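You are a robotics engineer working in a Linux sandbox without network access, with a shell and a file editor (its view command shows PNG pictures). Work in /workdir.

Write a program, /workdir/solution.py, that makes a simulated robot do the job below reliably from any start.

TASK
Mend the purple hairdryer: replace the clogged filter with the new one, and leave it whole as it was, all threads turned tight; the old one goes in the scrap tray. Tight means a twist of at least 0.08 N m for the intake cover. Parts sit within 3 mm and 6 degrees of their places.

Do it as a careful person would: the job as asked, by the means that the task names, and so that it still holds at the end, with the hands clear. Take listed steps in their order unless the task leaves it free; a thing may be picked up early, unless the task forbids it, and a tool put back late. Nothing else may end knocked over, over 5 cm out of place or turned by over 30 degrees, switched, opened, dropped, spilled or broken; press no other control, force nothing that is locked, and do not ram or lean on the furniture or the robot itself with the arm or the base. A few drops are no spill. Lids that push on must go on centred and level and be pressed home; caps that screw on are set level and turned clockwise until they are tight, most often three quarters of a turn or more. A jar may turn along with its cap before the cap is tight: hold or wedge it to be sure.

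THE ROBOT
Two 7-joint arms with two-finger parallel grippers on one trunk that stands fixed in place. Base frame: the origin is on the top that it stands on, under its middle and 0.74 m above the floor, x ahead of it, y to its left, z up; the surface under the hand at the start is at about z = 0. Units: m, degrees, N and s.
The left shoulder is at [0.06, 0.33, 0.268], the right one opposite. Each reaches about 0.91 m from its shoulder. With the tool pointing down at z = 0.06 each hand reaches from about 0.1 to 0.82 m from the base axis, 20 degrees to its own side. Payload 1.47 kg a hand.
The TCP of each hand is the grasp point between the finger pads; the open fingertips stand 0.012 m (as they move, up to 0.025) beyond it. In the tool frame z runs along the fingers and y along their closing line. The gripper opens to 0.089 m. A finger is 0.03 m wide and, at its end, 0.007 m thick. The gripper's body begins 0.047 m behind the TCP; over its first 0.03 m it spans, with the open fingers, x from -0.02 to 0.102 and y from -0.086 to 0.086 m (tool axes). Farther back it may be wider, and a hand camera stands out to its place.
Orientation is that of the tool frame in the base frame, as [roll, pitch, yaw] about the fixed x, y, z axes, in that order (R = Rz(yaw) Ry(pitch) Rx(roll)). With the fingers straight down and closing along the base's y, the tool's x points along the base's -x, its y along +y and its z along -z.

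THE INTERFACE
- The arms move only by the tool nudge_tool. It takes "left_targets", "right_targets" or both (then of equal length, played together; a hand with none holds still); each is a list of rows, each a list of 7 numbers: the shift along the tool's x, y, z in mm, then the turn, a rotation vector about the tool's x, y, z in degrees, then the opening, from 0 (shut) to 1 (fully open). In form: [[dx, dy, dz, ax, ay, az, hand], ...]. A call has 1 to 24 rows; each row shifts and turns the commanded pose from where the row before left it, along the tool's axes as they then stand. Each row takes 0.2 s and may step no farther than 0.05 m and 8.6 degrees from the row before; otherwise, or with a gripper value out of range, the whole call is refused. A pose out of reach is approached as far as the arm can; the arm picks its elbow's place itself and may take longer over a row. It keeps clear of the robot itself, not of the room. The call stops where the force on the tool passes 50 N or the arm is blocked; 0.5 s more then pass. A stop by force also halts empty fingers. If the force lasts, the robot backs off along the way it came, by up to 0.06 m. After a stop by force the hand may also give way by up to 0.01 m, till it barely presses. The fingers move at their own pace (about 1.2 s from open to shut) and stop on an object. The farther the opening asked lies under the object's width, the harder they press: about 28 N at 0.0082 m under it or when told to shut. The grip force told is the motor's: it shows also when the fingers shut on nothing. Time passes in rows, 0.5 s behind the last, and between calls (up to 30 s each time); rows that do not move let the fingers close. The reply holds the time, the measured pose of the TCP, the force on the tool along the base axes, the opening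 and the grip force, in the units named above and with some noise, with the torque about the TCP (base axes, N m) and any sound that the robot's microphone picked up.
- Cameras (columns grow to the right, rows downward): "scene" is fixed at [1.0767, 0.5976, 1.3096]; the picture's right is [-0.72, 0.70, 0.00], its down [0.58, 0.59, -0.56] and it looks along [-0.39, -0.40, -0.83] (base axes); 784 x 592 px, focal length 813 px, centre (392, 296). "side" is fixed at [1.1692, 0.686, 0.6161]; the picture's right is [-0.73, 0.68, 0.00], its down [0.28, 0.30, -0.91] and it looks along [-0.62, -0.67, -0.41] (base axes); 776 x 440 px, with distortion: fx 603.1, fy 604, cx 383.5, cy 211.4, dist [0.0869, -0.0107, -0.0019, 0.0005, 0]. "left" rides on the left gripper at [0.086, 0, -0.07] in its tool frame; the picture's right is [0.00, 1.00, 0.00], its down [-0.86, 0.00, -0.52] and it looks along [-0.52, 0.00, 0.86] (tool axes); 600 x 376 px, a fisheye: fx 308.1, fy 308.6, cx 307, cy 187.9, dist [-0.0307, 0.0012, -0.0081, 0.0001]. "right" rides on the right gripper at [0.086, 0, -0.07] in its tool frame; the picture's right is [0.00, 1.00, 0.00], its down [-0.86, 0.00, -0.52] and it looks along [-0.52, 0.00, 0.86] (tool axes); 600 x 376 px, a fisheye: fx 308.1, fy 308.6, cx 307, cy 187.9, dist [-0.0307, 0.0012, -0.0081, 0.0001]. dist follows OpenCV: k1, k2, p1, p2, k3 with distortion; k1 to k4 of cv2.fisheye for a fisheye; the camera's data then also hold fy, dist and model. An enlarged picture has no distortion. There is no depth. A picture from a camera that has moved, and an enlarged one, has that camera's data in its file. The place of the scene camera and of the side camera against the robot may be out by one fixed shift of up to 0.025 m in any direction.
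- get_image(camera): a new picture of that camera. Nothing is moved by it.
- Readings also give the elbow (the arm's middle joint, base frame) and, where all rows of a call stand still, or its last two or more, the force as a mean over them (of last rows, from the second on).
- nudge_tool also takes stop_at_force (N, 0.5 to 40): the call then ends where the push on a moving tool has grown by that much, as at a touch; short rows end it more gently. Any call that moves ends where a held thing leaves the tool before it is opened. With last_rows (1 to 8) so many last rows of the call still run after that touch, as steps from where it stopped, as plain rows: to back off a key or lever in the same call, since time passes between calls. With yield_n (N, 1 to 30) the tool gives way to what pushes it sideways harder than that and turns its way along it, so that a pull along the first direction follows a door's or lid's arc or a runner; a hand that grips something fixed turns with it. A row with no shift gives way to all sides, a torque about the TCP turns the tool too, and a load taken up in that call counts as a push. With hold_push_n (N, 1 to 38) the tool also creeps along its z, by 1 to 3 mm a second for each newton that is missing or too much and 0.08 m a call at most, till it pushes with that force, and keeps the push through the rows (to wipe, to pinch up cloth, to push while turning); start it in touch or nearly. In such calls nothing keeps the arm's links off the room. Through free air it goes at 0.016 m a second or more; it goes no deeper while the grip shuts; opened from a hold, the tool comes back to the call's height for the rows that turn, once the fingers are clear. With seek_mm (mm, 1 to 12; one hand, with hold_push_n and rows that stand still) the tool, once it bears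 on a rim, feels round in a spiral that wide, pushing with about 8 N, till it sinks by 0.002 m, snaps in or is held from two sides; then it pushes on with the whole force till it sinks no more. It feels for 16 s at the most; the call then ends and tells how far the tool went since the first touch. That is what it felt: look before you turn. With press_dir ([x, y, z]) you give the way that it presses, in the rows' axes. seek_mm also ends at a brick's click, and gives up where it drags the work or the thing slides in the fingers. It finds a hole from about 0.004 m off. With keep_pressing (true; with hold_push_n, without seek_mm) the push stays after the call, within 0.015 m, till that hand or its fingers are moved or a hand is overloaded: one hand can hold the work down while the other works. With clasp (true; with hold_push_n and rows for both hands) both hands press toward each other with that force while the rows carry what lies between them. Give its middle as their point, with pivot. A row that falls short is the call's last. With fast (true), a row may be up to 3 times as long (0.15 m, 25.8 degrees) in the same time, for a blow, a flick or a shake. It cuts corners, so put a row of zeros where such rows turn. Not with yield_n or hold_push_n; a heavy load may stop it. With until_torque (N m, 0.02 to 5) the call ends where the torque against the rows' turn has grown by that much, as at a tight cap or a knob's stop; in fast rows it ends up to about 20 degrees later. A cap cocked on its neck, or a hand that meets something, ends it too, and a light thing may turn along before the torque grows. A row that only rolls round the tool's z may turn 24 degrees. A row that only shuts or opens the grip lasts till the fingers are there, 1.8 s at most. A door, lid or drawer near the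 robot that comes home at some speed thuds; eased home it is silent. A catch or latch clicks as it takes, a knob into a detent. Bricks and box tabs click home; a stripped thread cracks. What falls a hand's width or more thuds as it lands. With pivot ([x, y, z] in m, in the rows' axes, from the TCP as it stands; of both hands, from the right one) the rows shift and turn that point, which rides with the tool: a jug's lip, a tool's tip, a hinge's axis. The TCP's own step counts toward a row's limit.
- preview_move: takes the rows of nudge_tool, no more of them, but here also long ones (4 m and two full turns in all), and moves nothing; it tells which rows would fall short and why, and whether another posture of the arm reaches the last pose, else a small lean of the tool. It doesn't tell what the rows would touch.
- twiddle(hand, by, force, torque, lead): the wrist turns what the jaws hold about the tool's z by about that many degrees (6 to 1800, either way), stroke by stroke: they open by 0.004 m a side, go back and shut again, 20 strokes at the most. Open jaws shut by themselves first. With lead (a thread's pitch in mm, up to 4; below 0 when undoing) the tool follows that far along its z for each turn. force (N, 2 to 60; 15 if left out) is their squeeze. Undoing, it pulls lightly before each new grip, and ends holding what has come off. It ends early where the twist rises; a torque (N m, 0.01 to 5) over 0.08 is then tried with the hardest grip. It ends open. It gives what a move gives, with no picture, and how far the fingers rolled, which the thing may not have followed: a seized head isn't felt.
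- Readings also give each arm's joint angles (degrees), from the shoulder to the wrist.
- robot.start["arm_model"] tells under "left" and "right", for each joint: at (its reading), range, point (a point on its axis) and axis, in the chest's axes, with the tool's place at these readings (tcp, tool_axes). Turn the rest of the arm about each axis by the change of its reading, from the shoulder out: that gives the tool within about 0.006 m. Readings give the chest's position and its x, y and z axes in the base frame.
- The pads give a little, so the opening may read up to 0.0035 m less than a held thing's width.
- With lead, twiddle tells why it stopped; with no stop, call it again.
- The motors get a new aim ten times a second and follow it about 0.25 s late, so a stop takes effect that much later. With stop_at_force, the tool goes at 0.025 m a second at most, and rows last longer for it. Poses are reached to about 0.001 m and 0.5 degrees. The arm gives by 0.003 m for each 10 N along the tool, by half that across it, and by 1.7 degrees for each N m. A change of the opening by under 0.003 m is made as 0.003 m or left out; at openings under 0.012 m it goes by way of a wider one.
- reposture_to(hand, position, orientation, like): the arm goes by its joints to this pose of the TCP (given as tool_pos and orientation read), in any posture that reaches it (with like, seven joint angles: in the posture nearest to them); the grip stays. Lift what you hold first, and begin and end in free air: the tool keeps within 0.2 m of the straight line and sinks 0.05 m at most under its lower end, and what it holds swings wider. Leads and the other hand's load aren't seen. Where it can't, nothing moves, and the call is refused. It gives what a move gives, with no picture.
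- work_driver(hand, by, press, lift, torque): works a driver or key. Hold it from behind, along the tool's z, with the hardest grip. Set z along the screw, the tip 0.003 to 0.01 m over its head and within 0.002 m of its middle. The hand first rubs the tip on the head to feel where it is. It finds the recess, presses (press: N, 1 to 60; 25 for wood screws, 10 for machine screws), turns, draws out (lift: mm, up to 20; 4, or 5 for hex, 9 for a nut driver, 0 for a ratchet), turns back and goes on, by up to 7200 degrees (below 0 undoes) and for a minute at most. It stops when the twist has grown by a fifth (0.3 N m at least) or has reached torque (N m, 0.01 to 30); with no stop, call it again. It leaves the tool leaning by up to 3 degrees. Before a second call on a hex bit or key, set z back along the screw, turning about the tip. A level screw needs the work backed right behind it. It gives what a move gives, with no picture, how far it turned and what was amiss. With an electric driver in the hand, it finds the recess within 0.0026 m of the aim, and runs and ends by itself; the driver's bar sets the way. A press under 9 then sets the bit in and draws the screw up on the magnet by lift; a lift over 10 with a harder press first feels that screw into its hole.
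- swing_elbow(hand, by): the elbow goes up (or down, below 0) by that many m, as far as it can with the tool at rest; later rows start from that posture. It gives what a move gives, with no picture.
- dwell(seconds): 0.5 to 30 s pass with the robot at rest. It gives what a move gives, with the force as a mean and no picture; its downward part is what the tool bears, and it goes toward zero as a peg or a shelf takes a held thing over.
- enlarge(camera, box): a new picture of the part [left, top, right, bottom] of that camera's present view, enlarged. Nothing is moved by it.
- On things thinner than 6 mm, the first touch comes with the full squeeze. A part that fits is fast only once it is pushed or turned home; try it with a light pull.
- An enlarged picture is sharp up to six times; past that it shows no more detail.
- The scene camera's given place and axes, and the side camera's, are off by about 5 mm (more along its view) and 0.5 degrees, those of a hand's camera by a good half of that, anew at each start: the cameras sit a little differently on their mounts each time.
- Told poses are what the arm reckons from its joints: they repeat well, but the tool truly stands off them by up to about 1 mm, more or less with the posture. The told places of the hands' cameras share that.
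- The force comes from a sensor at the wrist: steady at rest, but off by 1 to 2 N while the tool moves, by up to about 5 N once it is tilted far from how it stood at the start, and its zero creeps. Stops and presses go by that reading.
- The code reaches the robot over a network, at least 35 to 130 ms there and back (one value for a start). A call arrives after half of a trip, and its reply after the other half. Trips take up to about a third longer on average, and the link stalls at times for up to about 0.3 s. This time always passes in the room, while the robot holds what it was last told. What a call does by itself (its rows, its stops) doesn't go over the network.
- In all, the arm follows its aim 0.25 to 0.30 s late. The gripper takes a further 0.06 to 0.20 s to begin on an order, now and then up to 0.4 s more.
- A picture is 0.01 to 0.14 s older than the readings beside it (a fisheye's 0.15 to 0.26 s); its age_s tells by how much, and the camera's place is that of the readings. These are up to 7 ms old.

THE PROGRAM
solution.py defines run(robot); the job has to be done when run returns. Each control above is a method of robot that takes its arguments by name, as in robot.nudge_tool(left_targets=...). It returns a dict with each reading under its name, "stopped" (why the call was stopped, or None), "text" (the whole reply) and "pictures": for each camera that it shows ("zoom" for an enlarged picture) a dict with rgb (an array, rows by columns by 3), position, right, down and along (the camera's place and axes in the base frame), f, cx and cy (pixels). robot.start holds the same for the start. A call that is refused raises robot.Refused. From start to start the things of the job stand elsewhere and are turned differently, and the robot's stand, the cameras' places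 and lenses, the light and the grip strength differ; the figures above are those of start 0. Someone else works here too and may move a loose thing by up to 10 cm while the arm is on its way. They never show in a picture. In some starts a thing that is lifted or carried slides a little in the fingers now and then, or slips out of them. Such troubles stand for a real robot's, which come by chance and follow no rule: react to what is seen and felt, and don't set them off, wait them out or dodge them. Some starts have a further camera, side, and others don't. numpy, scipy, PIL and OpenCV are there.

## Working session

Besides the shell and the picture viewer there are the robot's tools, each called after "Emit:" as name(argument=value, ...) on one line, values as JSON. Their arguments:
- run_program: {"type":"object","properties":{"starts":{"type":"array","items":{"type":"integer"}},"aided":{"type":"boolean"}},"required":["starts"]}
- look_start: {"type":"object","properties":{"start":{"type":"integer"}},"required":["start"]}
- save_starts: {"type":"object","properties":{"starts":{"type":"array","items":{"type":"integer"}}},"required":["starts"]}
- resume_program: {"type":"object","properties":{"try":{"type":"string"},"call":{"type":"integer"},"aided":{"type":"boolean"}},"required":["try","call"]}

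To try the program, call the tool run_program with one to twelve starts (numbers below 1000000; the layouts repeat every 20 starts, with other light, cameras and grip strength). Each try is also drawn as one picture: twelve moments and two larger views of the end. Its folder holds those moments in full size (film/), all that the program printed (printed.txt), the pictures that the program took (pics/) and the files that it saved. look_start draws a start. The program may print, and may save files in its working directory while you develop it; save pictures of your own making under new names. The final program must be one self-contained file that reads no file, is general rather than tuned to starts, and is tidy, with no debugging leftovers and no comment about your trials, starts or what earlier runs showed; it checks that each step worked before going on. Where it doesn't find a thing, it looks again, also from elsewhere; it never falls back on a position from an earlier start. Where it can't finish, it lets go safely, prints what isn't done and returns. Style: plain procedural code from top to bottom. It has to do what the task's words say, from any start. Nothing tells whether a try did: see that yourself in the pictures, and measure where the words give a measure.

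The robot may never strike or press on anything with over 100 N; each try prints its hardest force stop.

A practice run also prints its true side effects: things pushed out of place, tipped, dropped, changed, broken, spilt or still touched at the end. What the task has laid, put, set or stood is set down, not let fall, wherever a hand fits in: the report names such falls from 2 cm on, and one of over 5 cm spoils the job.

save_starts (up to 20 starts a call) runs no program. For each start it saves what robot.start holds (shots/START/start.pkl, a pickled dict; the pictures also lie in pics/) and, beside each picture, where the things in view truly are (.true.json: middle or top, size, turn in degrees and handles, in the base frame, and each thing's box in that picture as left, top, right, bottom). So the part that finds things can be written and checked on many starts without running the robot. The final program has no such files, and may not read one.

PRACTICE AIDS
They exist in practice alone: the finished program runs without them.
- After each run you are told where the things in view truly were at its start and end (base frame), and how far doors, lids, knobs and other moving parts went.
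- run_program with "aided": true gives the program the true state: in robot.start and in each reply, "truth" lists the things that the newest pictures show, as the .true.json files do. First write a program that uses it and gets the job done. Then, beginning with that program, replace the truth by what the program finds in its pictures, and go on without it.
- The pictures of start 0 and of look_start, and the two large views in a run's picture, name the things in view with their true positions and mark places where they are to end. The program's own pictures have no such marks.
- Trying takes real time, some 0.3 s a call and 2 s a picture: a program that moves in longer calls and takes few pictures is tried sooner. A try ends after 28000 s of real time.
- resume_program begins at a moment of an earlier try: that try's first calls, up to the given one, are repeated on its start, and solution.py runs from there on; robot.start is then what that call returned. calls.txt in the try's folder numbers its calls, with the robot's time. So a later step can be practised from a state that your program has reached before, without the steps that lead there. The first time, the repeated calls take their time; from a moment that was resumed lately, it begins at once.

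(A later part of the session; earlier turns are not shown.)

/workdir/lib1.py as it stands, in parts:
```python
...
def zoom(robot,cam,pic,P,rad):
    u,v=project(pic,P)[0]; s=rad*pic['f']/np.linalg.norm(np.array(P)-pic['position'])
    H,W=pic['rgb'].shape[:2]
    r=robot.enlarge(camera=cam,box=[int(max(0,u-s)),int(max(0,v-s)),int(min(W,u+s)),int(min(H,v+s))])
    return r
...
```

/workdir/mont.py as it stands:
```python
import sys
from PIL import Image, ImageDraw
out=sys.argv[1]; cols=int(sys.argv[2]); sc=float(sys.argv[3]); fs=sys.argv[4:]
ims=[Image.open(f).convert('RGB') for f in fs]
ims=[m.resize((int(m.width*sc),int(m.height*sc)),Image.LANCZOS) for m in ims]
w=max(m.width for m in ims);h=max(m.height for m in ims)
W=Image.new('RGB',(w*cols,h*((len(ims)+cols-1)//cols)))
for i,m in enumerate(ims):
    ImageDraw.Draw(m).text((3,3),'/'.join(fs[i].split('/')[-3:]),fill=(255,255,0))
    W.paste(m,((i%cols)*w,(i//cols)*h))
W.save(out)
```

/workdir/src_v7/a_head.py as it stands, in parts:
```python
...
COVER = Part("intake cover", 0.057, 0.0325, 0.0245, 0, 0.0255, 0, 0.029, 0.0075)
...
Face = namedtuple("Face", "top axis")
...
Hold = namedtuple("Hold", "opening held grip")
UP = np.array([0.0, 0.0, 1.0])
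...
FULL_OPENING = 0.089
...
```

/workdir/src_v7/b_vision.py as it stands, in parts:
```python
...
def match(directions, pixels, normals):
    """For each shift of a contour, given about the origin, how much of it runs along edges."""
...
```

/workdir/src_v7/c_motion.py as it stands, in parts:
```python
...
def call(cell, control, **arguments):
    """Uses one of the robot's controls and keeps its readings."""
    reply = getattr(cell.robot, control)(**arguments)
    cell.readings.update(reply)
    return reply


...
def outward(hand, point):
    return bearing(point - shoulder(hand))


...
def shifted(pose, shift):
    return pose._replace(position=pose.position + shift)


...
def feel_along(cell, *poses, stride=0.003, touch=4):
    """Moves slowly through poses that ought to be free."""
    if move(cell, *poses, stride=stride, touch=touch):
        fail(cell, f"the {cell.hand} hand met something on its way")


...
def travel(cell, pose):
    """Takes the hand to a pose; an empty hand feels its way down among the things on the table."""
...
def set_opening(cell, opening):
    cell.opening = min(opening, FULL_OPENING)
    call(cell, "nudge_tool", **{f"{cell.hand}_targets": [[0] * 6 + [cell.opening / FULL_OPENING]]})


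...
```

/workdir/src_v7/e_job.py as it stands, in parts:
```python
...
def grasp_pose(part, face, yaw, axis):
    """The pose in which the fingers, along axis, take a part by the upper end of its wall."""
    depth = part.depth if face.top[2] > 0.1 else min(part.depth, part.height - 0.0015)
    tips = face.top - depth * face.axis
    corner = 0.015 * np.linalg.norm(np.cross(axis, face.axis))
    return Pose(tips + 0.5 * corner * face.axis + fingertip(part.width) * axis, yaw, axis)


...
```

View /workdir/runs/055_start211/film.png

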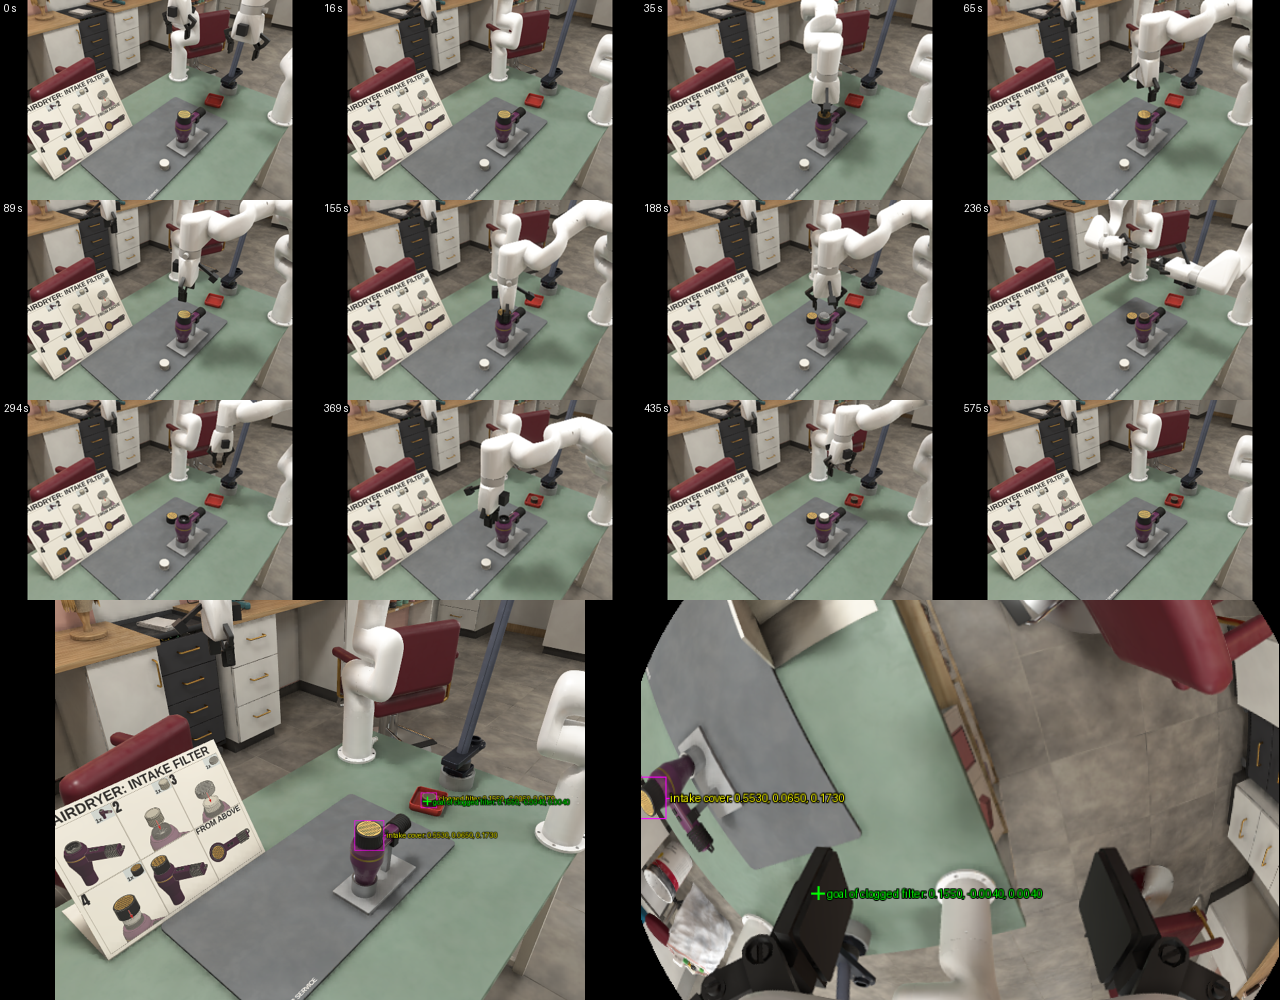

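```bash
cd /workdir && ls runs/055_start211/pics | grep png | tr '\n' ' '; awk '$1>=118 && $1<=300 && $4!="nudge_tool" && $4!="preview_move"{printf "%s:%s:%s ", $1,$2,$4}' runs/055_start211/calls.txt
```

```text
000_left.png 000_right.png 000_scene.png 000_side.png 009_scene.png 010_right.png 011_left.png 012_side.png 013_left.png 014_scene.png 015_side.png 018_zoom.png 025_zoom.png 033_right.png 034_zoom.png 036_right.png 037_zoom.png 040_right.png 041_zoom.png 043_right.png 044_zoom.png 052_zoom.png 060_left.png 061_zoom.png 063_left.png 064_zoom.png 067_left.png 068_zoom.png 070_left.png 071_zoom.png 072_left.png 073_scene.png 074_side.png 077_zoom.png 078_left.png 079_scene.png 080_side.png 083_left.png 087_zoom.png 090_zoom.png 095_zoom.png 105_left.png 108_left.png 109_zoom.png 112_zoom.png 120_zoom.png 123_zoom.png 127_zoom.png 131_zoom.png 139_left.png 140_zoom.png 145_zoom.png 171_left.png 172_zoom.png 175_zoom.png 190_zoom.png 193_zoom.png 197_zoom.png 201_zoom.png 208_left.png 209_zoom.png 212_zoom.png 225_zoom.png 228_left.png 231_zoom.png 236_zoom.png 240_zoom.png 248_zoom.png 253_zoom.png 257_zoom.png 266_zoom.png 270_zoom.png 275_zoom.png 288_zoom.png 289_zoom.png 292_zoom.png 300_zoom.png 303_zoom.png 309_zoom.png 313_zoom.png 316_zoom.png 320_zoom.png 328_zoom.png 329_zoom.png 332_zoom.png 343_zoom.png 346_zoom.png 349_zoom.png 352_zoom.png 356_zoom.png 363_zoom.png 364_zoom.png 367_zoom.png 374_zoom.png 377_zoom.png 380_zoom.png 384_zoom.png 393_zoom.png 120:203.0:get_image 121:203.1:enlarge 125:210.8:enlarge 131:223.0:swing_elbow 133:227.4:swing_elbow 136:233.1:swing_elbow 138:237.3:swing_elbow 145:252.1:swing_elbow 148:256.1:get_image 149:256.2:enlarge 152:260.0:enlarge 166:274.4:enlarge 169:277.2:enlarge 172:278.9:enlarge 175:283.8:dwell 176:283.8:enlarge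 182:294.2:get_image 183:294.2:enlarge 186:296.7:enlarge 198:313.0:enlarge 201:314.6:get_image 204:319.3:enlarge 208:330.5:enlarge 211:335.7:dwell 212:335.7:enlarge 220:346.1:enlarge 224:357.9:enlarge 227:363.1:dwell 228:363.1:enlarge 236:372.6:enlarge 240:384.3:enlarge 243:389.5:dwell 244:389.5:enlarge 257:404.1:enlarge 258:404.3:enlarge 261:406.6:enlarge 268:416.1:enlarge 271:418.2:enlarge 277:431.6:enlarge 280:435.4:enlarge 283:437.8:enlarge 286:442.6:dwell 287:442.6:enlarge 295:453.3:enlarge 296:453.9:enlarge 299:455.8:enlarge 
```

```bash
cd /workdir/runs/055_start211/pics && python /workdir/mont.py /workdir/m.png 5 0.45 145_zoom.png 171_left.png 172_zoom.png 190_zoom.png 201_zoom.png 231_zoom.png 240_zoom.png 248_zoom.png 257_zoom.png 266_zoom.png 288_zoom.png 309_zoom.png 349_zoom.png 364_zoom.png 393_zoom.png; cd /workdir; python -c "
import cv2; print(cv2.imread('m.png').shape)"
```

```text
(810, 1350, 3)
```

View /workdir/m.png

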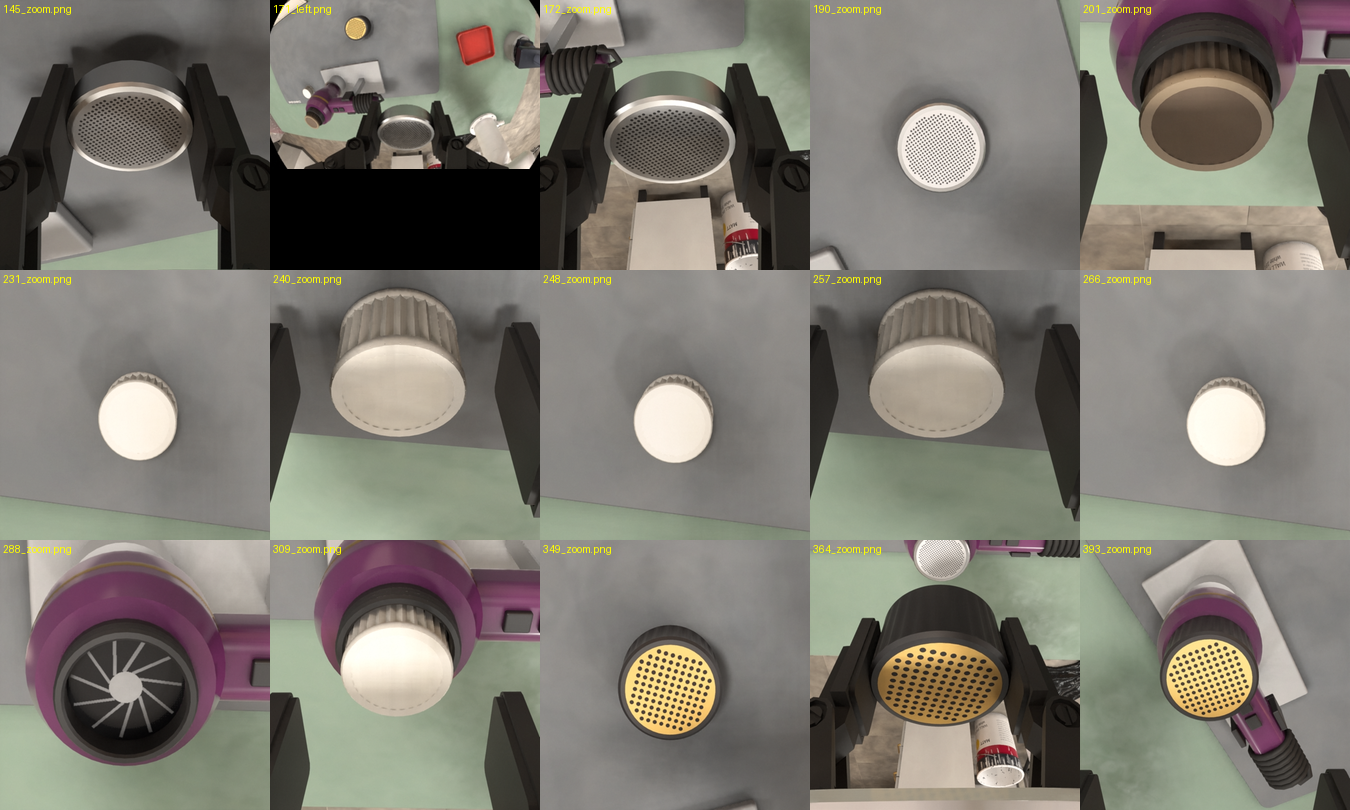

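```bash
cd /workdir && grep -H "lowered" runs/04[4-9]_start*/printed.txt runs/05[0-4]_start*/printed.txt | python -c "
import sys,re,collections
D=collections.defaultdict(list)
for l in sys.stdin:
    m=re.match(r'runs/(\S+)/printed.txt:\s+lowered (.*?) \[(.*)\] (\S+)',l)
    if not m: continue
    z=float(m.group(3).split()[2]); 
    if z>100 or m.group(4)=='None': continue
    D[m.group(2)].append((float(m.group(4)),m.group(1)))
for k,v in D.items():
    print(k,len(v),sorted(round(a) for a,b in v)[:3],[(a,b) for a,b in sorted(v) if a>5.5 and not (k=='lint screen' and 13<a<21)], 'stacks',sum(13<a<21 for a,b in v))
"; sed -n '/PULL APART/,+12p' runs/054_start182/printed.txt | cut -c1-220; grep -B6 "PULL APART" runs/054_start182/printed.txt | cut -c1-220; sed -n 119,147p runs/055_start211/calls.txt | tr '\n' ';'
```

```text
intake cover 93 [-5, -5, -4] [(5.8, '049_start120'), (6.1, '048_start120'), (6.4, '049_start120'), (6.8, '048_start120'), (9.8, '054_start179')] stacks 0
lint screen 87 [-3, -2, -2] [(5.7, '050_start135'), (5.7, '054_start180'), (5.8, '050_start136'), (5.8, '051_start144'), (5.8, '051_start145'), (5.9, '054_start186'), (6.0, '050_start134'), (6.1, '051_start134'), (6.1, '053_start172'), (6.2, '052_start157'), (6.3, '050_start139'), (6.3, '052_start155'), (6.3, '054_start172'), (6.3, '054_start177'), (6.3, '054_start185'), (6.4, '052_start164'), (6.4, '053_start165'), (6.4, '053_start176'), (6.5, '049_start123'), (6.6, '052_start154'), (6.6, '053_start170'), (6.6, '054_start181'), (6.6, '054_start183'), (6.7, '049_start129'), (6.7, '050_start137'), (6.7, '051_start135'), (6.7, '051_start149'), (6.8, '050_start132'), (6.8, '052_start152'), (6.9, '049_start130'), (6.9, '053_start174'), (7.1, '053_start167'), (7.1, '054_start182'), (7.2, '051_start143'),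 (7.2, '054_start178'), (7.5, '050_start141'), (7.6, '048_start127'), (8.1, '052_start158'), (8.2, '053_start168'), (9.2, '048_start124'), (9.3, '048_start124'), (9.6, '048_start126'), (9.6, '048_start126'), (11.1, '054_start187'), (11.5, '054_start182'), (12.2, '052_start161'), (12.4, '053_start175'), (12.8, '053_start175'), (23.1, '050_start137')] stacks 8
clogged filter 87 [-5, -4, -4] [(6.8, '049_start123')] stacks 0
new filter 5 [3, 3, 3] [] stacks 0
    PULL APART 133
    grasped 147 left 0.034 [-0.1, -1.1, -0.1]
  trying again: the fingers do not hold the clogged filter
    parked left [30, -16, -5, 112, -1, 84, 25] [14, -11, -30, 99, -6, 91, 5]
    159 253s lint screen [ 453.7 -379.4  261.2] tilt 1.0 n 90 q 0.99 T [453, -379, 255] tilt 1 err [ 0.7 -0.4 -0.8] 0.1s
    162 256s lint screen [ 455.  -377.4   42.1] tilt 0.4 n 90 q 0.99 T [454, -377, 36] tilt 0 err [ 1.  -0.4  0.1] 0.1s
    settled 5 [-0.2  0.2  0.4]
    # 168 nudge_tool right [0.4549, -0.3776, 0.0323] F [-0.6, 0.2, 1.0] T [-0.04, -0.01, -0.01] w 0.0452 ['TOUCH']
    lowered lint screen [ 454.3 -378.2   16.3] 7.1
    173 270s lint screen [ 455.4 -378.6   20.5] tilt 0.5 n 89 q 0.98 T [454, -378, 14] tilt 0 err [ 1.4 -0.6  0.5] 0.2s
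Done: lift off the lint screen
    176 273s clogged filter None T [353, 98, 13] tilt 0 0.8s
    179 277s clogged filter None T [353, 98, 13] tilt 0 0.8s
    grasped 120 right 0.0452 [-0.1, -0.1, 0.1]
    126 198s lint screen [356.   97.3 260.4] tilt 0.8 n 89 q 0.98 T [355, 98, 254] tilt 1 err [ 1.  -0.7 -0.6] 0.1s
    129 200s lint screen [354.   98.   41.6] tilt 0.6 n 90 q 0.99 T [353, 98, 36] tilt 1 err [ 1.   0.  -0.4] 0.2s
    settled 3 [ 0.3 -0.1 -0.4]
    # 133 nudge_tool right [0.3534, 0.0996, 0.0368] F [-0.3, 0.1, 0.5] T [-0.01, -0.03, 0.01] w 0.0452 ['TOUCH']
    lowered lint screen [354.3  97.8  16.3] 11.5
    PULL APART 133
119 203.0 s nudge_tool;120 203.0 s get_image;121 203.1 s enlarge;122 203.4 s preview_move;123 208.8 s nudge_tool;124 210.7 s nudge_tool;125 210.8 s enlarge;126 211.7 s nudge_tool;127 215.1 s nudge_tool;128 216.4 s nudge_tool;129 219.6 s nudge_tool;130 222.2 s nudge_tool;131 223.0 s swing_elbow;132 226.4 s nudge_tool;133 227.4 s swing_elbow;134 228.8 s nudge_tool;135 232.2 s nudge_tool;136 233.1 s swing_elbow;137 236.5 s nudge_tool;138 237.3 s swing_elbow;139 238.7 s nudge_tool;140 241.5 s nudge_tool;141 242.9 s nudge_tool;142 244.1 s nudge_tool;143 247.8 s nudge_tool;144 251.2 s nudge_tool;145 252.1 s swing_elbow;146 252.3 s preview_move;147 256.1 s nudge_tool;
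```

```bash
cd /workdir && cat > t14.py <<'EOF'
import glob,sys,cv2,numpy as np,json
out=[]
for r in sys.argv[1:]:
    fs=sorted(glob.glob(r+'/pics/*zoom.png'))
    for f in (fs[-7],fs[-1]):
        im=cv2.resize(cv2.imread(f),(225,225),interpolation=cv2.INTER_AREA); cv2.putText(im,r[-3:]+' '+f[-12:-9],(4,18),0,0.6,(0,255,255),2); out.append(im)
out+=[0*out[0]]*(-len(out)%6)
cv2.imwrite('m.png',np.vstack([np.hstack(out[i:i+6]) for i in range(0,len(out),6)]))
EOF
python t14.py runs/055_start*; for s in 204 206; do ls runs/055_start$s/pics | grep zoom.png | tail -32 | tr '\n' ' '; echo; done; grep -B3 -A4 "fan hub is not" runs/054_start186/printed.txt | cut -c1-200
```

```text
179_zoom.png 182_zoom.png 199_zoom.png 205_zoom.png 208_zoom.png 213_zoom.png 223_zoom.png 227_zoom.png 228_zoom.png 231_zoom.png 240_zoom.png 244_zoom.png 250_zoom.png 253_zoom.png 257_zoom.png 261_zoom.png 266_zoom.png 267_zoom.png 270_zoom.png 277_zoom.png 280_zoom.png 283_zoom.png 288_zoom.png 292_zoom.png 299_zoom.png 300_zoom.png 303_zoom.png 314_zoom.png 317_zoom.png 320_zoom.png 324_zoom.png 331_zoom.png 
183_zoom.png 186_zoom.png 197_zoom.png 203_zoom.png 207_zoom.png 211_zoom.png 221_zoom.png 224_zoom.png 225_zoom.png 228_zoom.png 243_zoom.png 246_zoom.png 253_zoom.png 256_zoom.png 261_zoom.png 265_zoom.png 272_zoom.png 273_zoom.png 276_zoom.png 285_zoom.png 288_zoom.png 291_zoom.png 296_zoom.png 300_zoom.png 305_zoom.png 306_zoom.png 309_zoom.png 325_zoom.png 328_zoom.png 331_zoom.png 335_zoom.png 351_zoom.png 
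    settled 4 [ 0.1  0.1 -0.1]
    grasped 194 right 0.0392 [-0.6, 0.2, 0.0]
    198 305s fan hub None T [393, -90, 93] tilt 0 0.2s
  trying again: the fan hub is not seen in the dryer
    201 309s fan hub [ 436.5 -132.3  153.2] tilt 0.4 n 90 q 0.99 T [393, -90, 93] tilt 0 0.2s
    202 309s new filter [ 437.  -132.   293.4] tilt 0.2 n 270 q 0.54 T [436, -133, 281] tilt 0 err [ 1.   1.  -0.6] 0.7s
    205 311s new filter [ 436.8 -133.6  197.3] tilt 0.0 n 266 q 0.49 T [436, -134, 185] tilt 0 err [ 0.8  0.4 -0.7] 0.7s
    settled 5 [ 0.4 -0.2  0. ]
```

View /workdir/m.png

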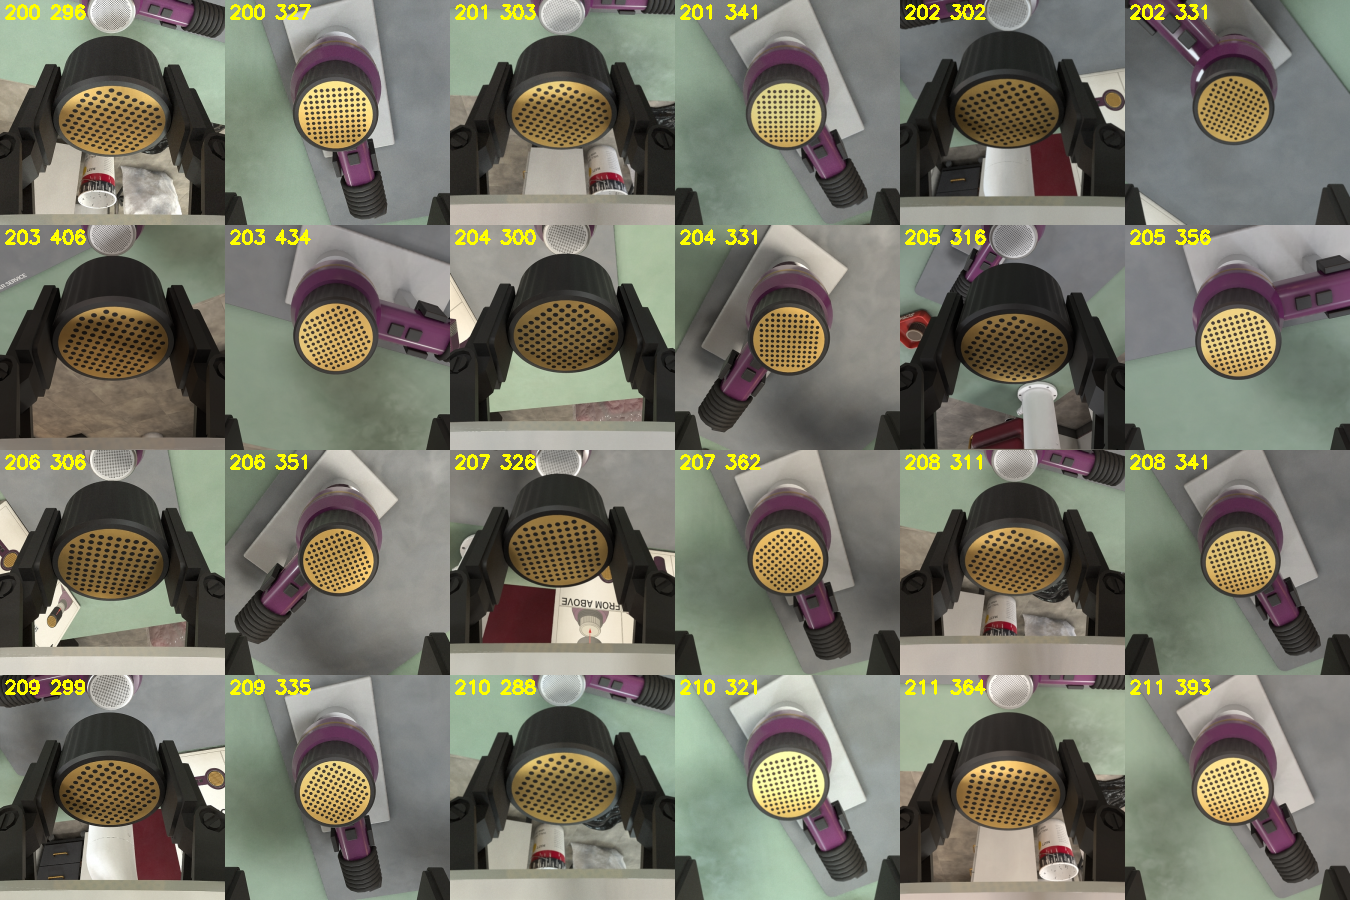

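```bash
cd /workdir && python mont.py m.png 4 0.55 runs/055_start204/pics/223_zoom.png runs/055_start204/pics/227_zoom.png runs/055_start206/pics/221_zoom.png runs/055_start206/pics/224_zoom.png
```

```text
(no output)
```

View /workdir/m.png

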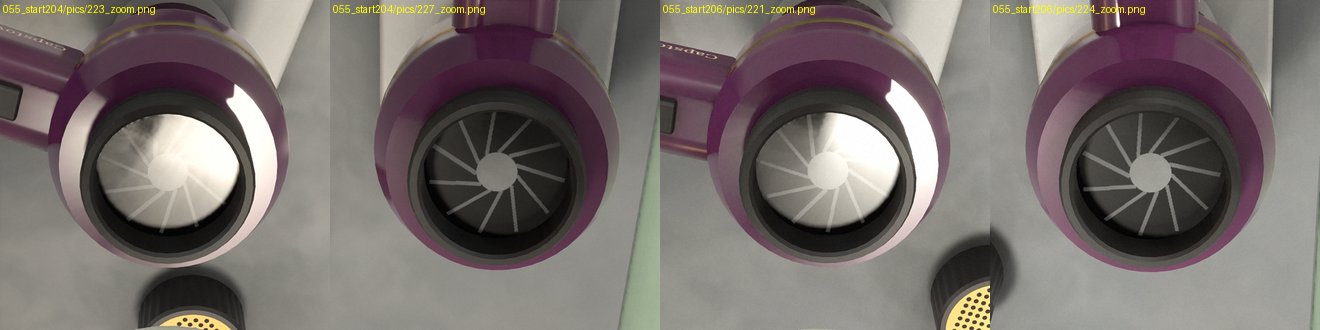

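Emit:
run_program(starts=[212,213,214,215,216,217,218,219,220,221,222,223])

```text
start 212: the program ran to its end; ended at 538 s after 332 calls; force stops 0; side effects: none; picture: runs/056_start212/film.png
truly, at the start (base frame, m): new filter middle [0.694, 0.079, 0.021], turned 180.0 degrees; intake cover middle [0.553, 0.064, 0.173], turned 180.0 degrees; scrap top [0.158, 0.167, 0.004], turned 161.0 degrees; purple hairdryer middle [0.491, 0.064, 0.093], turned 180.0 degrees; dryer holder middle [0.509, 0.064, 0.07], turned -180.0 degrees
truly, at the end (base frame, m): new filter middle [0.553, 0.064, 0.169], turned 173.0 degrees; intake cover middle [0.553, 0.064, 0.173], turned 145.0 degrees; clogged filter middle [0.159, 0.167, 0.017], turned -139.0 degrees; scrap top [0.158, 0.167, 0.004], turned 161.0 degrees
Done: find the dryer, the new filter and the tray
Done: unscrew the intake cover
Done: lift off the lint screen
Done: lay the clogged filter in the scrap tray
Done: put in the new filter
Done: put back the lint screen
Done: screw the intake cover on tight
Done: take the hands clear

start 213: the program ran to its end; ended at 452 s after 294 calls; force stops 0; side effects: none; picture: runs/056_start213/film.png
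truly, at the start (base frame, m): new filter middle [0.476, -0.223, 0.021], turned 135.0 degrees; intake cover middle [0.366, -0.133, 0.173], turned 135.0 degrees; scrap top [0.087, 0.168, 0.004], turned 144.0 degrees; purple hairdryer middle [0.322, -0.09, 0.093], turned 135.0 degrees; dryer holder middle [0.335, -0.102, 0.07], turned 135.0 degrees; dryer leaflet middle [0.29, -0.572, 0.133], turned 135.0 degrees; dryer service board middle [0.321, -0.223, 0.004], turned 135.0 degrees
truly, at the end (base frame, m): new filter middle [0.366, -0.132, 0.169], turned 154.0 degrees; intake cover middle [0.366, -0.133, 0.173], turned -110.0 degrees; clogged filter middle [0.086, 0.167, 0.017], turned 85.0 degrees; scrap top [0.087, 0.168, 0.004], turned 144.0 degrees; dryer leaflet middle [0.29, -0.572, 0.133], turned 135.0 degrees
Done: find the dryer, the new filter and the tray
Done: unscrew the intake cover
Done: lift off the lint screen
Done: lay the clogged filter in the scrap tray
Done: put in the new filter
Done: put back the lint screen
Done: screw the intake cover on tight
Done: take the hands clear

start 214: the program ran to its end; ended at 473 s after 298 calls; force stops 0; side effects: none; picture: runs/056_start214/film.png
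truly, at the start (base frame, m): new filter middle [0.547, -0.223, 0.021], turned 135.0 degrees; intake cover middle [0.436, -0.133, 0.173], turned 135.0 degrees; scrap top [0.126, 0.108, 0.004], turned 123.0 degrees; purple hairdryer middle [0.393, -0.09, 0.093], turned 135.0 degrees; dryer holder middle [0.405, -0.102, 0.07], turned 135.0 degrees; scrap tray middle [0.126, 0.108, 0.012], turned 123.0 degrees; dryer service board middle [0.391, -0.223, 0.004], turned 135.0 degrees
truly, at the end (base frame, m): new filter middle [0.437, -0.132, 0.169], turned 76.0 degrees; intake cover middle [0.437, -0.133, 0.173], turned -159.0 degrees; clogged filter middle [0.127, 0.107, 0.017], turned -170.0 degrees; scrap top [0.126, 0.108, 0.004], turned 123.0 degrees; dryer leaflet middle [0.361, -0.578, 0.133], turned 134.0 degrees
Done: find the dryer, the new filter and the tray
Done: unscrew the intake cover
Done: lift off the lint screen
Done: lay the clogged filter in the scrap tray
  trying again: the fan hub is not seen in the dryer
Done: put in the new filter
Done: put back the lint screen
Done: screw the intake cover on tight
Done: take the hands clear

start 215: the program ran to its end; ended at 570 s after 337 calls; force stops 0; side effects: none; picture: runs/056_start215/film.png
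truly, at the start (base frame, m): new filter middle [0.547, -0.223, 0.021], turned 135.0 degrees; intake cover middle [0.436, -0.134, 0.173], turned 135.0 degrees; scrap top [0.135, 0.105, 0.004], turned 165.0 degrees; purple hairdryer middle [0.393, -0.09, 0.093], turned 135.0 degrees; dryer service board middle [0.391, -0.223, 0.004], turned 135.0 degrees; dryer holder middle [0.405, -0.103, 0.07], turned 135.0 degrees; dryer leaflet middle [0.36, -0.574, 0.133], turned 135.0 degrees
truly, at the end (base frame, m): 
Done: find the dryer, the new filter and the tray
Done: unscrew the intake cover
Done: lift off the lint screen
Done: lay the clogged filter in the scrap tray
Done: put in the new filter
Done: put back the lint screen
Done: screw the intake cover on tight
Done: take the hands clear

start 216: the program ran to its end; ended at 601 s after 363 calls; force stops 0; side effects: none; picture: runs/056_start216/film.png
truly, at the start (base frame, m): new filter middle [0.694, 0.079, 0.021], turned 180.0 degrees; intake cover middle [0.553, 0.064, 0.173], turned 180.0 degrees; scrap top [0.164, -0.006, 0.004], turned 157.0 degrees; purple hairdryer middle [0.492, 0.064, 0.093], turned 180.0 degrees; dryer holder middle [0.509, 0.064, 0.07], turned 180.0 degrees; scrap tray middle [0.164, -0.006, 0.012], turned 157.0 degrees
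truly, at the end (base frame, m): new filter middle [0.553, 0.064, 0.169], turned 174.0 degrees; lint screen middle [0.553, 0.064, 0.178], turned -180.0 degrees; intake cover middle [0.553, 0.065, 0.173], turned 88.0 degrees; clogged filter middle [0.164, -0.007, 0.017], turned 136.0 degrees; scrap top [0.164, -0.006, 0.004], turned 157.0 degrees
Done: find the dryer, the new filter and the tray
  trying again: the left hand was stopped: stopped in row 8 (left hand): the held thing left the tool; the commanded pose is now the measured one
  trying again: the intake cover had fallen over
Done: unscrew the intake cover
Done: lift off the lint screen
Done: lay the clogged filter in the scrap tray
Done: put in the new filter
Done: put back the lint screen
Done: screw the intake cover on tight
Done: take the hands clear

start 217: the program ran to its end; ended at 529 s after 347 calls; force stops 0; side effects: none; picture: runs/056_start217/film.png
truly, at the start (base frame, m): new filter middle [0.694, 0.079, 0.021], turned 180.0 degrees; intake cover middle [0.553, 0.064, 0.173], turned 180.0 degrees; scrap top [0.16, 0.165, 0.004], turned -157.0 degrees; purple hairdryer middle [0.492, 0.064, 0.093], turned 180.0 degrees; dryer holder middle [0.509, 0.064, 0.07], turned 180.0 degrees; dryer service board middle [0.584, -0.031, 0.004], turned 180.0 degrees
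truly, at the end (base frame, m): new filter middle [0.553, 0.063, 0.169], turned 173.0 degrees; lint screen middle [0.553, 0.063, 0.178], turned -152.0 degrees; intake cover middle [0.553, 0.064, 0.173], turned -81.0 degrees; clogged filter middle [0.162, 0.168, 0.017], turned -137.0 degrees; scrap top [0.16, 0.165, 0.004], turned -157.0 degrees
Done: find the dryer, the new filter and the tray
Done: unscrew the intake cover
Done: lift off the lint screen
Done: lay the clogged filter in the scrap tray
Done: put in the new filter
Done: put back the lint screen
  trying again: the intake cover is no longer seen where it was
Done: screw the intake cover on tight
Done: take the hands clear

start 218: the program ran to its end; ended at 598 s after 371 calls; force stops 0; side effects: none; picture: runs/056_start218/film.png
truly, at the start (base frame, m): new filter middle [0.694, 0.079, 0.021], turned 180.0 degrees; intake cover middle [0.553, 0.064, 0.173], turned 180.0 degrees; scrap top [0.172, 0.156, 0.004], turned 174.0 degrees; purple hairdryer middle [0.492, 0.064, 0.093], turned 180.0 degrees
truly, at the end (base frame, m): new filter middle [0.554, 0.064, 0.169], turned 174.0 degrees; intake cover middle [0.553, 0.064, 0.173], turned -53.0 degrees; clogged filter middle [0.171, 0.156, 0.017], turned -138.0 degrees; scrap top [0.172, 0.156, 0.004], turned 174.0 degrees
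Done: find the dryer, the new filter and the tray
Done: unscrew the intake cover
Done: lift off the lint screen
Done: lay the clogged filter in the scrap tray
Done: put in the new filter
Done: put back the lint screen
Done: screw the intake cover on tight
Done: take the hands clear

start 219: the program ran to its end; ended at 485 s after 320 calls; force stops 0; side effects: none; picture: runs/056_start219/film.png
truly, at the start (base frame, m): new filter middle [0.694, 0.079, 0.021], turned 180.0 degrees; intake cover middle [0.553, 0.064, 0.173], turned 180.0 degrees; scrap top [0.141, 0.121, 0.004], turned -159.0 degrees; purple hairdryer middle [0.491, 0.064, 0.093], turned 180.0 degrees; dryer holder middle [0.509, 0.064, 0.07], turned -180.0 degrees; scrap tray middle [0.141, 0.121, 0.012], turned -159.0 degrees
truly, at the end (base frame, m): new filter middle [0.553, 0.064, 0.169], turned 174.0 degrees; lint screen middle [0.553, 0.063, 0.178], turned 152.0 degrees; intake cover middle [0.553, 0.064, 0.173], turned -174.0 degrees; clogged filter middle [0.141, 0.122, 0.017], turned 140.0 degrees; scrap top [0.141, 0.121, 0.004], turned -159.0 degrees
Done: find the dryer, the new filter and the tray
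Done: unscrew the intake cover
Done: lift off the lint screen
Done: lay the clogged filter in the scrap tray
Done: put in the new filter
Done: put back the lint screen
Done: screw the intake cover on tight
Done: take the hands clear

start 220: the program ran to its end; ended at 498 s after 309 calls; force stops 0; side effects: none; picture: runs/056_start220/film.png
truly, at the start (base frame, m): new filter middle [0.694, 0.079, 0.021], turned 180.0 degrees; intake cover middle [0.553, 0.064, 0.173], turned 180.0 degrees; scrap top [0.149, 0.096, 0.004], turned 154.0 degrees; purple hairdryer middle [0.491, 0.064, 0.093], turned 180.0 degrees; dryer holder middle [0.509, 0.064, 0.07], turned -180.0 degrees; dryer service board middle [0.584, -0.031, 0.004], turned -180.0 degrees
truly, at the end (base frame, m): new filter middle [0.552, 0.065, 0.169], turned 173.0 degrees; lint screen middle [0.552, 0.065, 0.178], turned 76.0 degrees; intake cover middle [0.553, 0.065, 0.173], turned 156.0 degrees; clogged filter middle [0.15, 0.096, 0.017], turned 143.0 degrees; scrap top [0.149, 0.096, 0.004], turned 154.0 degrees
Done: find the dryer, the new filter and the tray
Done: unscrew the intake cover
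Done: lift off the lint screen
Done: lay the clogged filter in the scrap tray
Done: put in the new filter
Done: put back the lint screen
Done: screw the intake cover on tight
Done: take the hands clear

start 221: the program ran to its end; ended at 604 s after 380 calls; force stops 0; side effects: none; picture: runs/056_start221/film.png
truly, at the start (base frame, m): new filter middle [0.694, 0.079, 0.021], turned 180.0 degrees; intake cover middle [0.553, 0.064, 0.173], turned 180.0 degrees; scrap top [0.179, 0.1, 0.004], turned 171.0 degrees; purple hairdryer middle [0.492, 0.064, 0.093], turned 180.0 degrees; dryer holder middle [0.509, 0.064, 0.07], turned 180.0 degrees; scrap tray middle [0.179, 0.1, 0.012], turned 171.0 degrees; dryer service board middle [0.584, -0.031, 0.004], turned 180.0 degrees
truly, at the end (base frame, m): new filter middle [0.553, 0.065, 0.169], turned -178.0 degrees; lint screen middle [0.553, 0.065, 0.178], turned 155.0 degrees; intake cover middle [0.553, 0.065, 0.173], turned -171.0 degrees; clogged filter middle [0.18, 0.1, 0.017], turned 146.0 degrees; scrap top [0.179, 0.1, 0.004], turned 171.0 degrees
truly, parts that move: pink mailer left inner wall turns from 90 (shut) to 0 (open) degrees: 0 at the start, 0 to 0 on the way, 0 at the end; pink mailer left outer wall turns from 90 (shut) to 0 (open) degrees: -0 at the start, -0 to -0 on the way, -0 at the end; pink mailer left front ear turns from 90 (shut) to 0 (open) degrees: -0 at the start, -0 to -0 on the way, -0 at the end; pink mailer front wall turns from 90 (shut) to 0 (open) degrees: 0 at the start, 0 to 0 on the way, 0 at the end; pink mailer right outer wall turns from 90 (shut) to 0 (open) degrees: 0 at the start, 0 to 0 on the way, 0 at the end; pink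 mailer right front ear turns from 90 (shut) to 0 (open) degrees: -0 at the start, -0 to -0 on the way, -0 at the end; pink mailer right inner wall turns from 90 (shut) to 0 (open) degrees: 0 at the start, 0 to 0 on the way, 0 at the end
Done: find the dryer, the new filter and the tray
Done: unscrew the intake cover
Done: lift off the lint screen
Done: lay the clogged filter in the scrap tray
  trying again: the left hand was stopped: stopped in row 11 (left hand): the held thing left the tool; the commanded pose is now the measured one
Done: put in the new filter
Done: put back the lint screen
  trying again: the intake cover is no longer seen where it was
Done: screw the intake cover on tight
Done: take the hands clear

start 222: the program ran to its end; ended at 513 s after 322 calls; force stops 0; side effects: none; picture: runs/056_start222/film.png
truly, at the start (base frame, m): new filter middle [0.476, -0.223, 0.021], turned 135.0 degrees; intake cover middle [0.366, -0.133, 0.173], turned 135.0 degrees; scrap top [0.076, 0.161, 0.004], turned 139.0 degrees; purple hairdryer middle [0.322, -0.09, 0.093], turned 135.0 degrees; dryer holder middle [0.335, -0.102, 0.07], turned 135.0 degrees; dryer service board middle [0.321, -0.223, 0.004], turned 135.0 degrees; dryer leaflet middle [0.29, -0.572, 0.133], turned 135.0 degrees
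truly, at the end (base frame, m): new filter middle [0.366, -0.132, 0.169], turned 154.0 degrees; intake cover middle [0.366, -0.133, 0.173], turned -162.0 degrees; clogged filter middle [0.076, 0.162, 0.017], turned 85.0 degrees; scrap top [0.076, 0.161, 0.004], turned 139.0 degrees; dryer leaflet middle [0.29, -0.572, 0.133], turned 135.0 degrees
Done: find the dryer, the new filter and the tray
Done: unscrew the intake cover
Done: lift off the lint screen
Done: lay the clogged filter in the scrap tray
Done: put in the new filter
Done: put back the lint screen
Done: screw the intake cover on tight
Done: take the hands clear

start 223: the program ran to its end; ended at 537 s after 341 calls; force stops 0; side effects: none; picture: runs/056_start223/film.png
truly, at the start (base frame, m): new filter middle [0.694, 0.079, 0.021], turned 180.0 degrees; intake cover middle [0.553, 0.064, 0.173], turned 180.0 degrees; scrap top [0.153, 0.134, 0.004], turned -149.0 degrees; purple hairdryer middle [0.492, 0.064, 0.093], turned 180.0 degrees; dryer holder middle [0.509, 0.064, 0.07], turned 180.0 degrees; dryer service board middle [0.584, -0.031, 0.004], turned 180.0 degrees
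truly, at the end (base frame, m): new filter middle [0.553, 0.064, 0.169], turned 165.0 degrees; lint screen middle [0.553, 0.063, 0.178], turned 53.0 degrees; intake cover middle [0.553, 0.064, 0.173], turned -172.0 degrees; clogged filter middle [0.155, 0.135, 0.017], turned 145.0 degrees; scrap top [0.153, 0.134, 0.004], turned -149.0 degrees
Done: find the dryer, the new filter and the tray
Done: unscrew the intake cover
  trying again: the fingers do not hold the clogged filter
Done: lift off the lint screen
Done: lay the clogged filter in the scrap tray
Done: put in the new filter
Done: put back the lint screen
Done: screw the intake cover on tight
Done: take the hands clear
```

View /workdir/runs/056_start215/film.png

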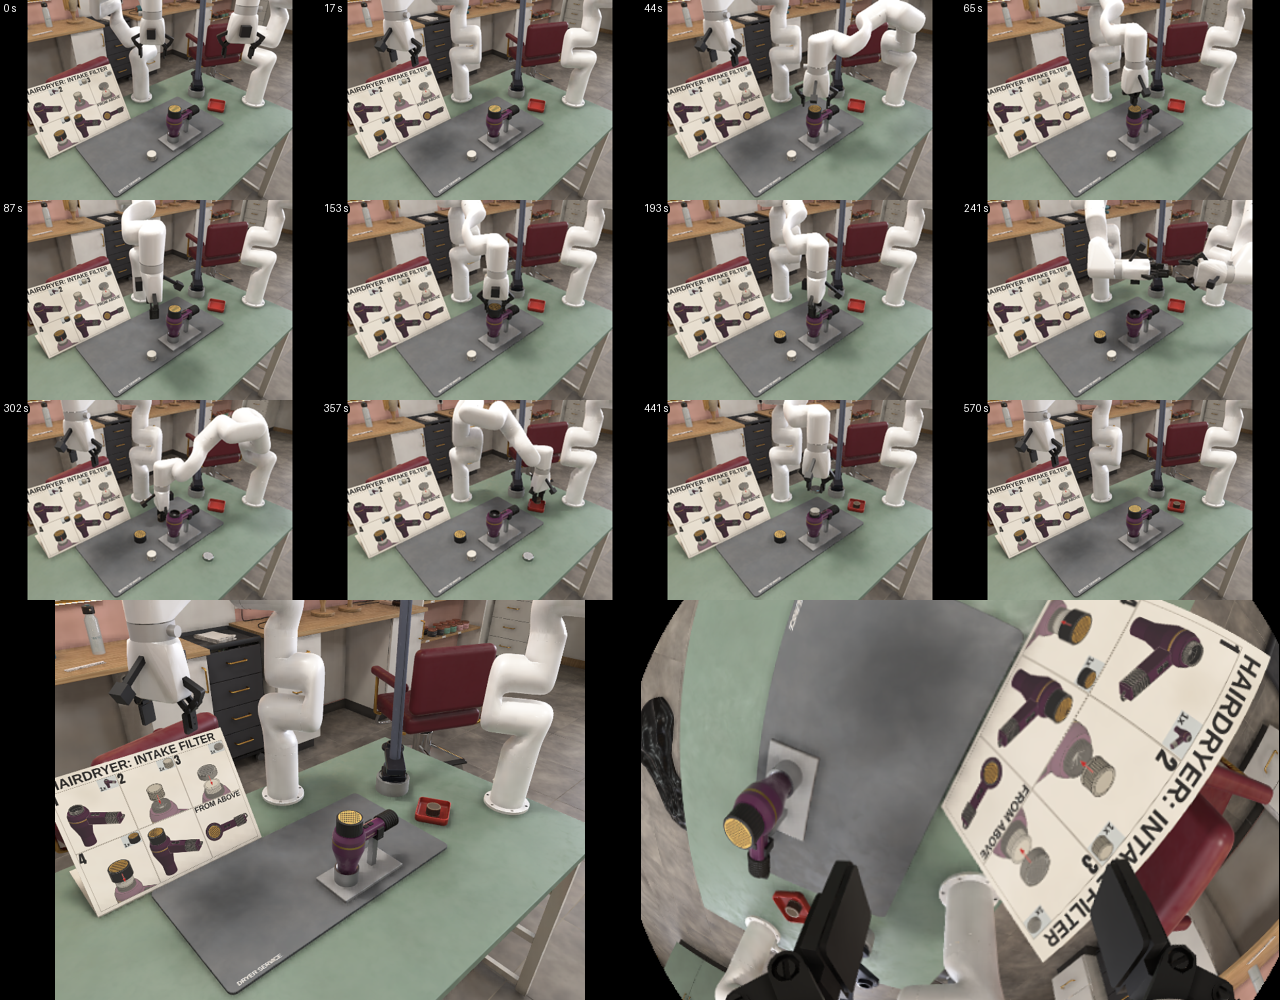

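View /workdir/runs/056_start216/film.png

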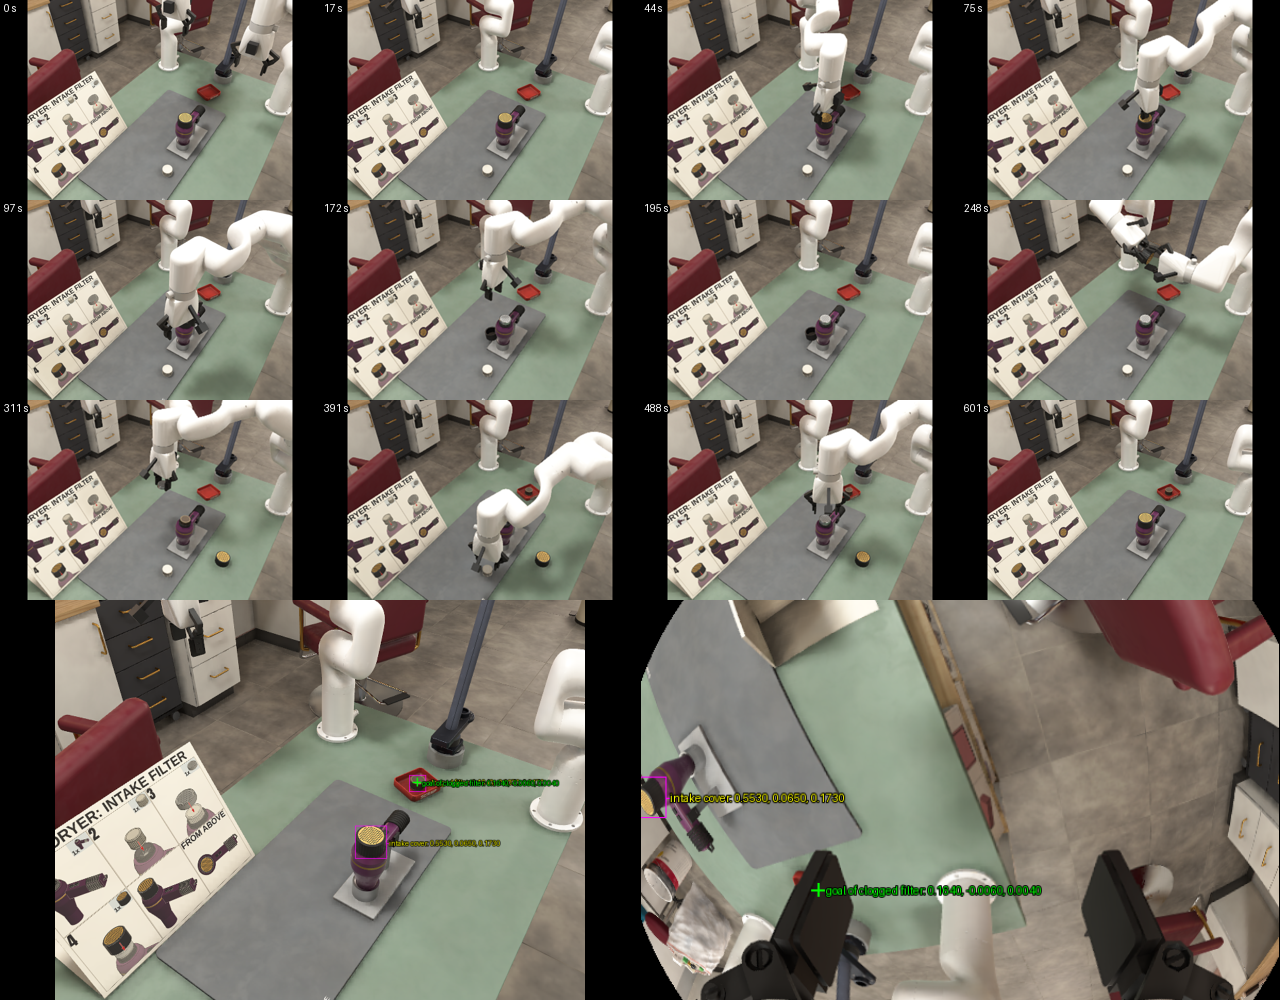

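```bash
cd /workdir && cp solution.py final_solution.py && md5sum final_solution.py && tail -2 runs/056_start215/calls.txt && cat src/a_head.py src/b_vision.py src/c_motion.py src/d_look.py src/e_job.py > solution.py && cat >> solution.py <<'EOF'


def run(robot):
    def show(r):
        t = r.get('truth') or []
        t = t['things'] if isinstance(t, dict) else t
        for x in t: print('  ', x['name'], x.get('centre'), 'tilt', x.get('tilt'))
        return {x['name']: x for x in t}
    T = {}
    for cam in ('scene', 'right'):
        print(cam); T.update(show(robot.get_image(camera=cam)))
    cell = SimpleNamespace(robot=robot, readings=dict(robot.start), hand="right", opening=FULL_OPENING, held=None, grip=None,
        idle=Hold(FULL_OPENING, None, None), failures=[])
    call(cell, 'dwell', seconds=0.5)
    top = np.array([0.4365, -0.1335, 0.1895]) if 'intake cover' not in T else np.array([*T['intake cover']['centre'][:2], 0.1895])
    pose = grasp_pose(COVER, Face(top, UP), outward('right', top), UP)
    travel(cell, shifted(pose, 0.05 * UP))
    print('close'); show(robot.enlarge(camera='right', box=[200, 60, 420, 300]))
    feel_along(cell, pose)
    set_opening(cell, COVER.width - 0.009)
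    r = call(cell, 'dwell', seconds=0.5); print('gripped', r['right_orientation'], r['right_wrist_torque'], r['right_gripper_width'])
    for _ in range(6):
        r = call(cell, 'nudge_tool', right_targets=[[0, 0, 0, 0, 0, 0.7, cell.opening / FULL_OPENING]] + [[0] * 6 + [cell.opening / FULL_OPENING]] * 2)
        print('turned', r['right_orientation'], r['right_wrist_torque'])
        if abs(r['right_wrist_torque'][2]) > 0.12: break
EOF
```

```text
e8e1838bb28fe8c336a5006a0d269038  final_solution.py
336 568.9 s nudge_tool
337 569.9 s swing_elbow
```

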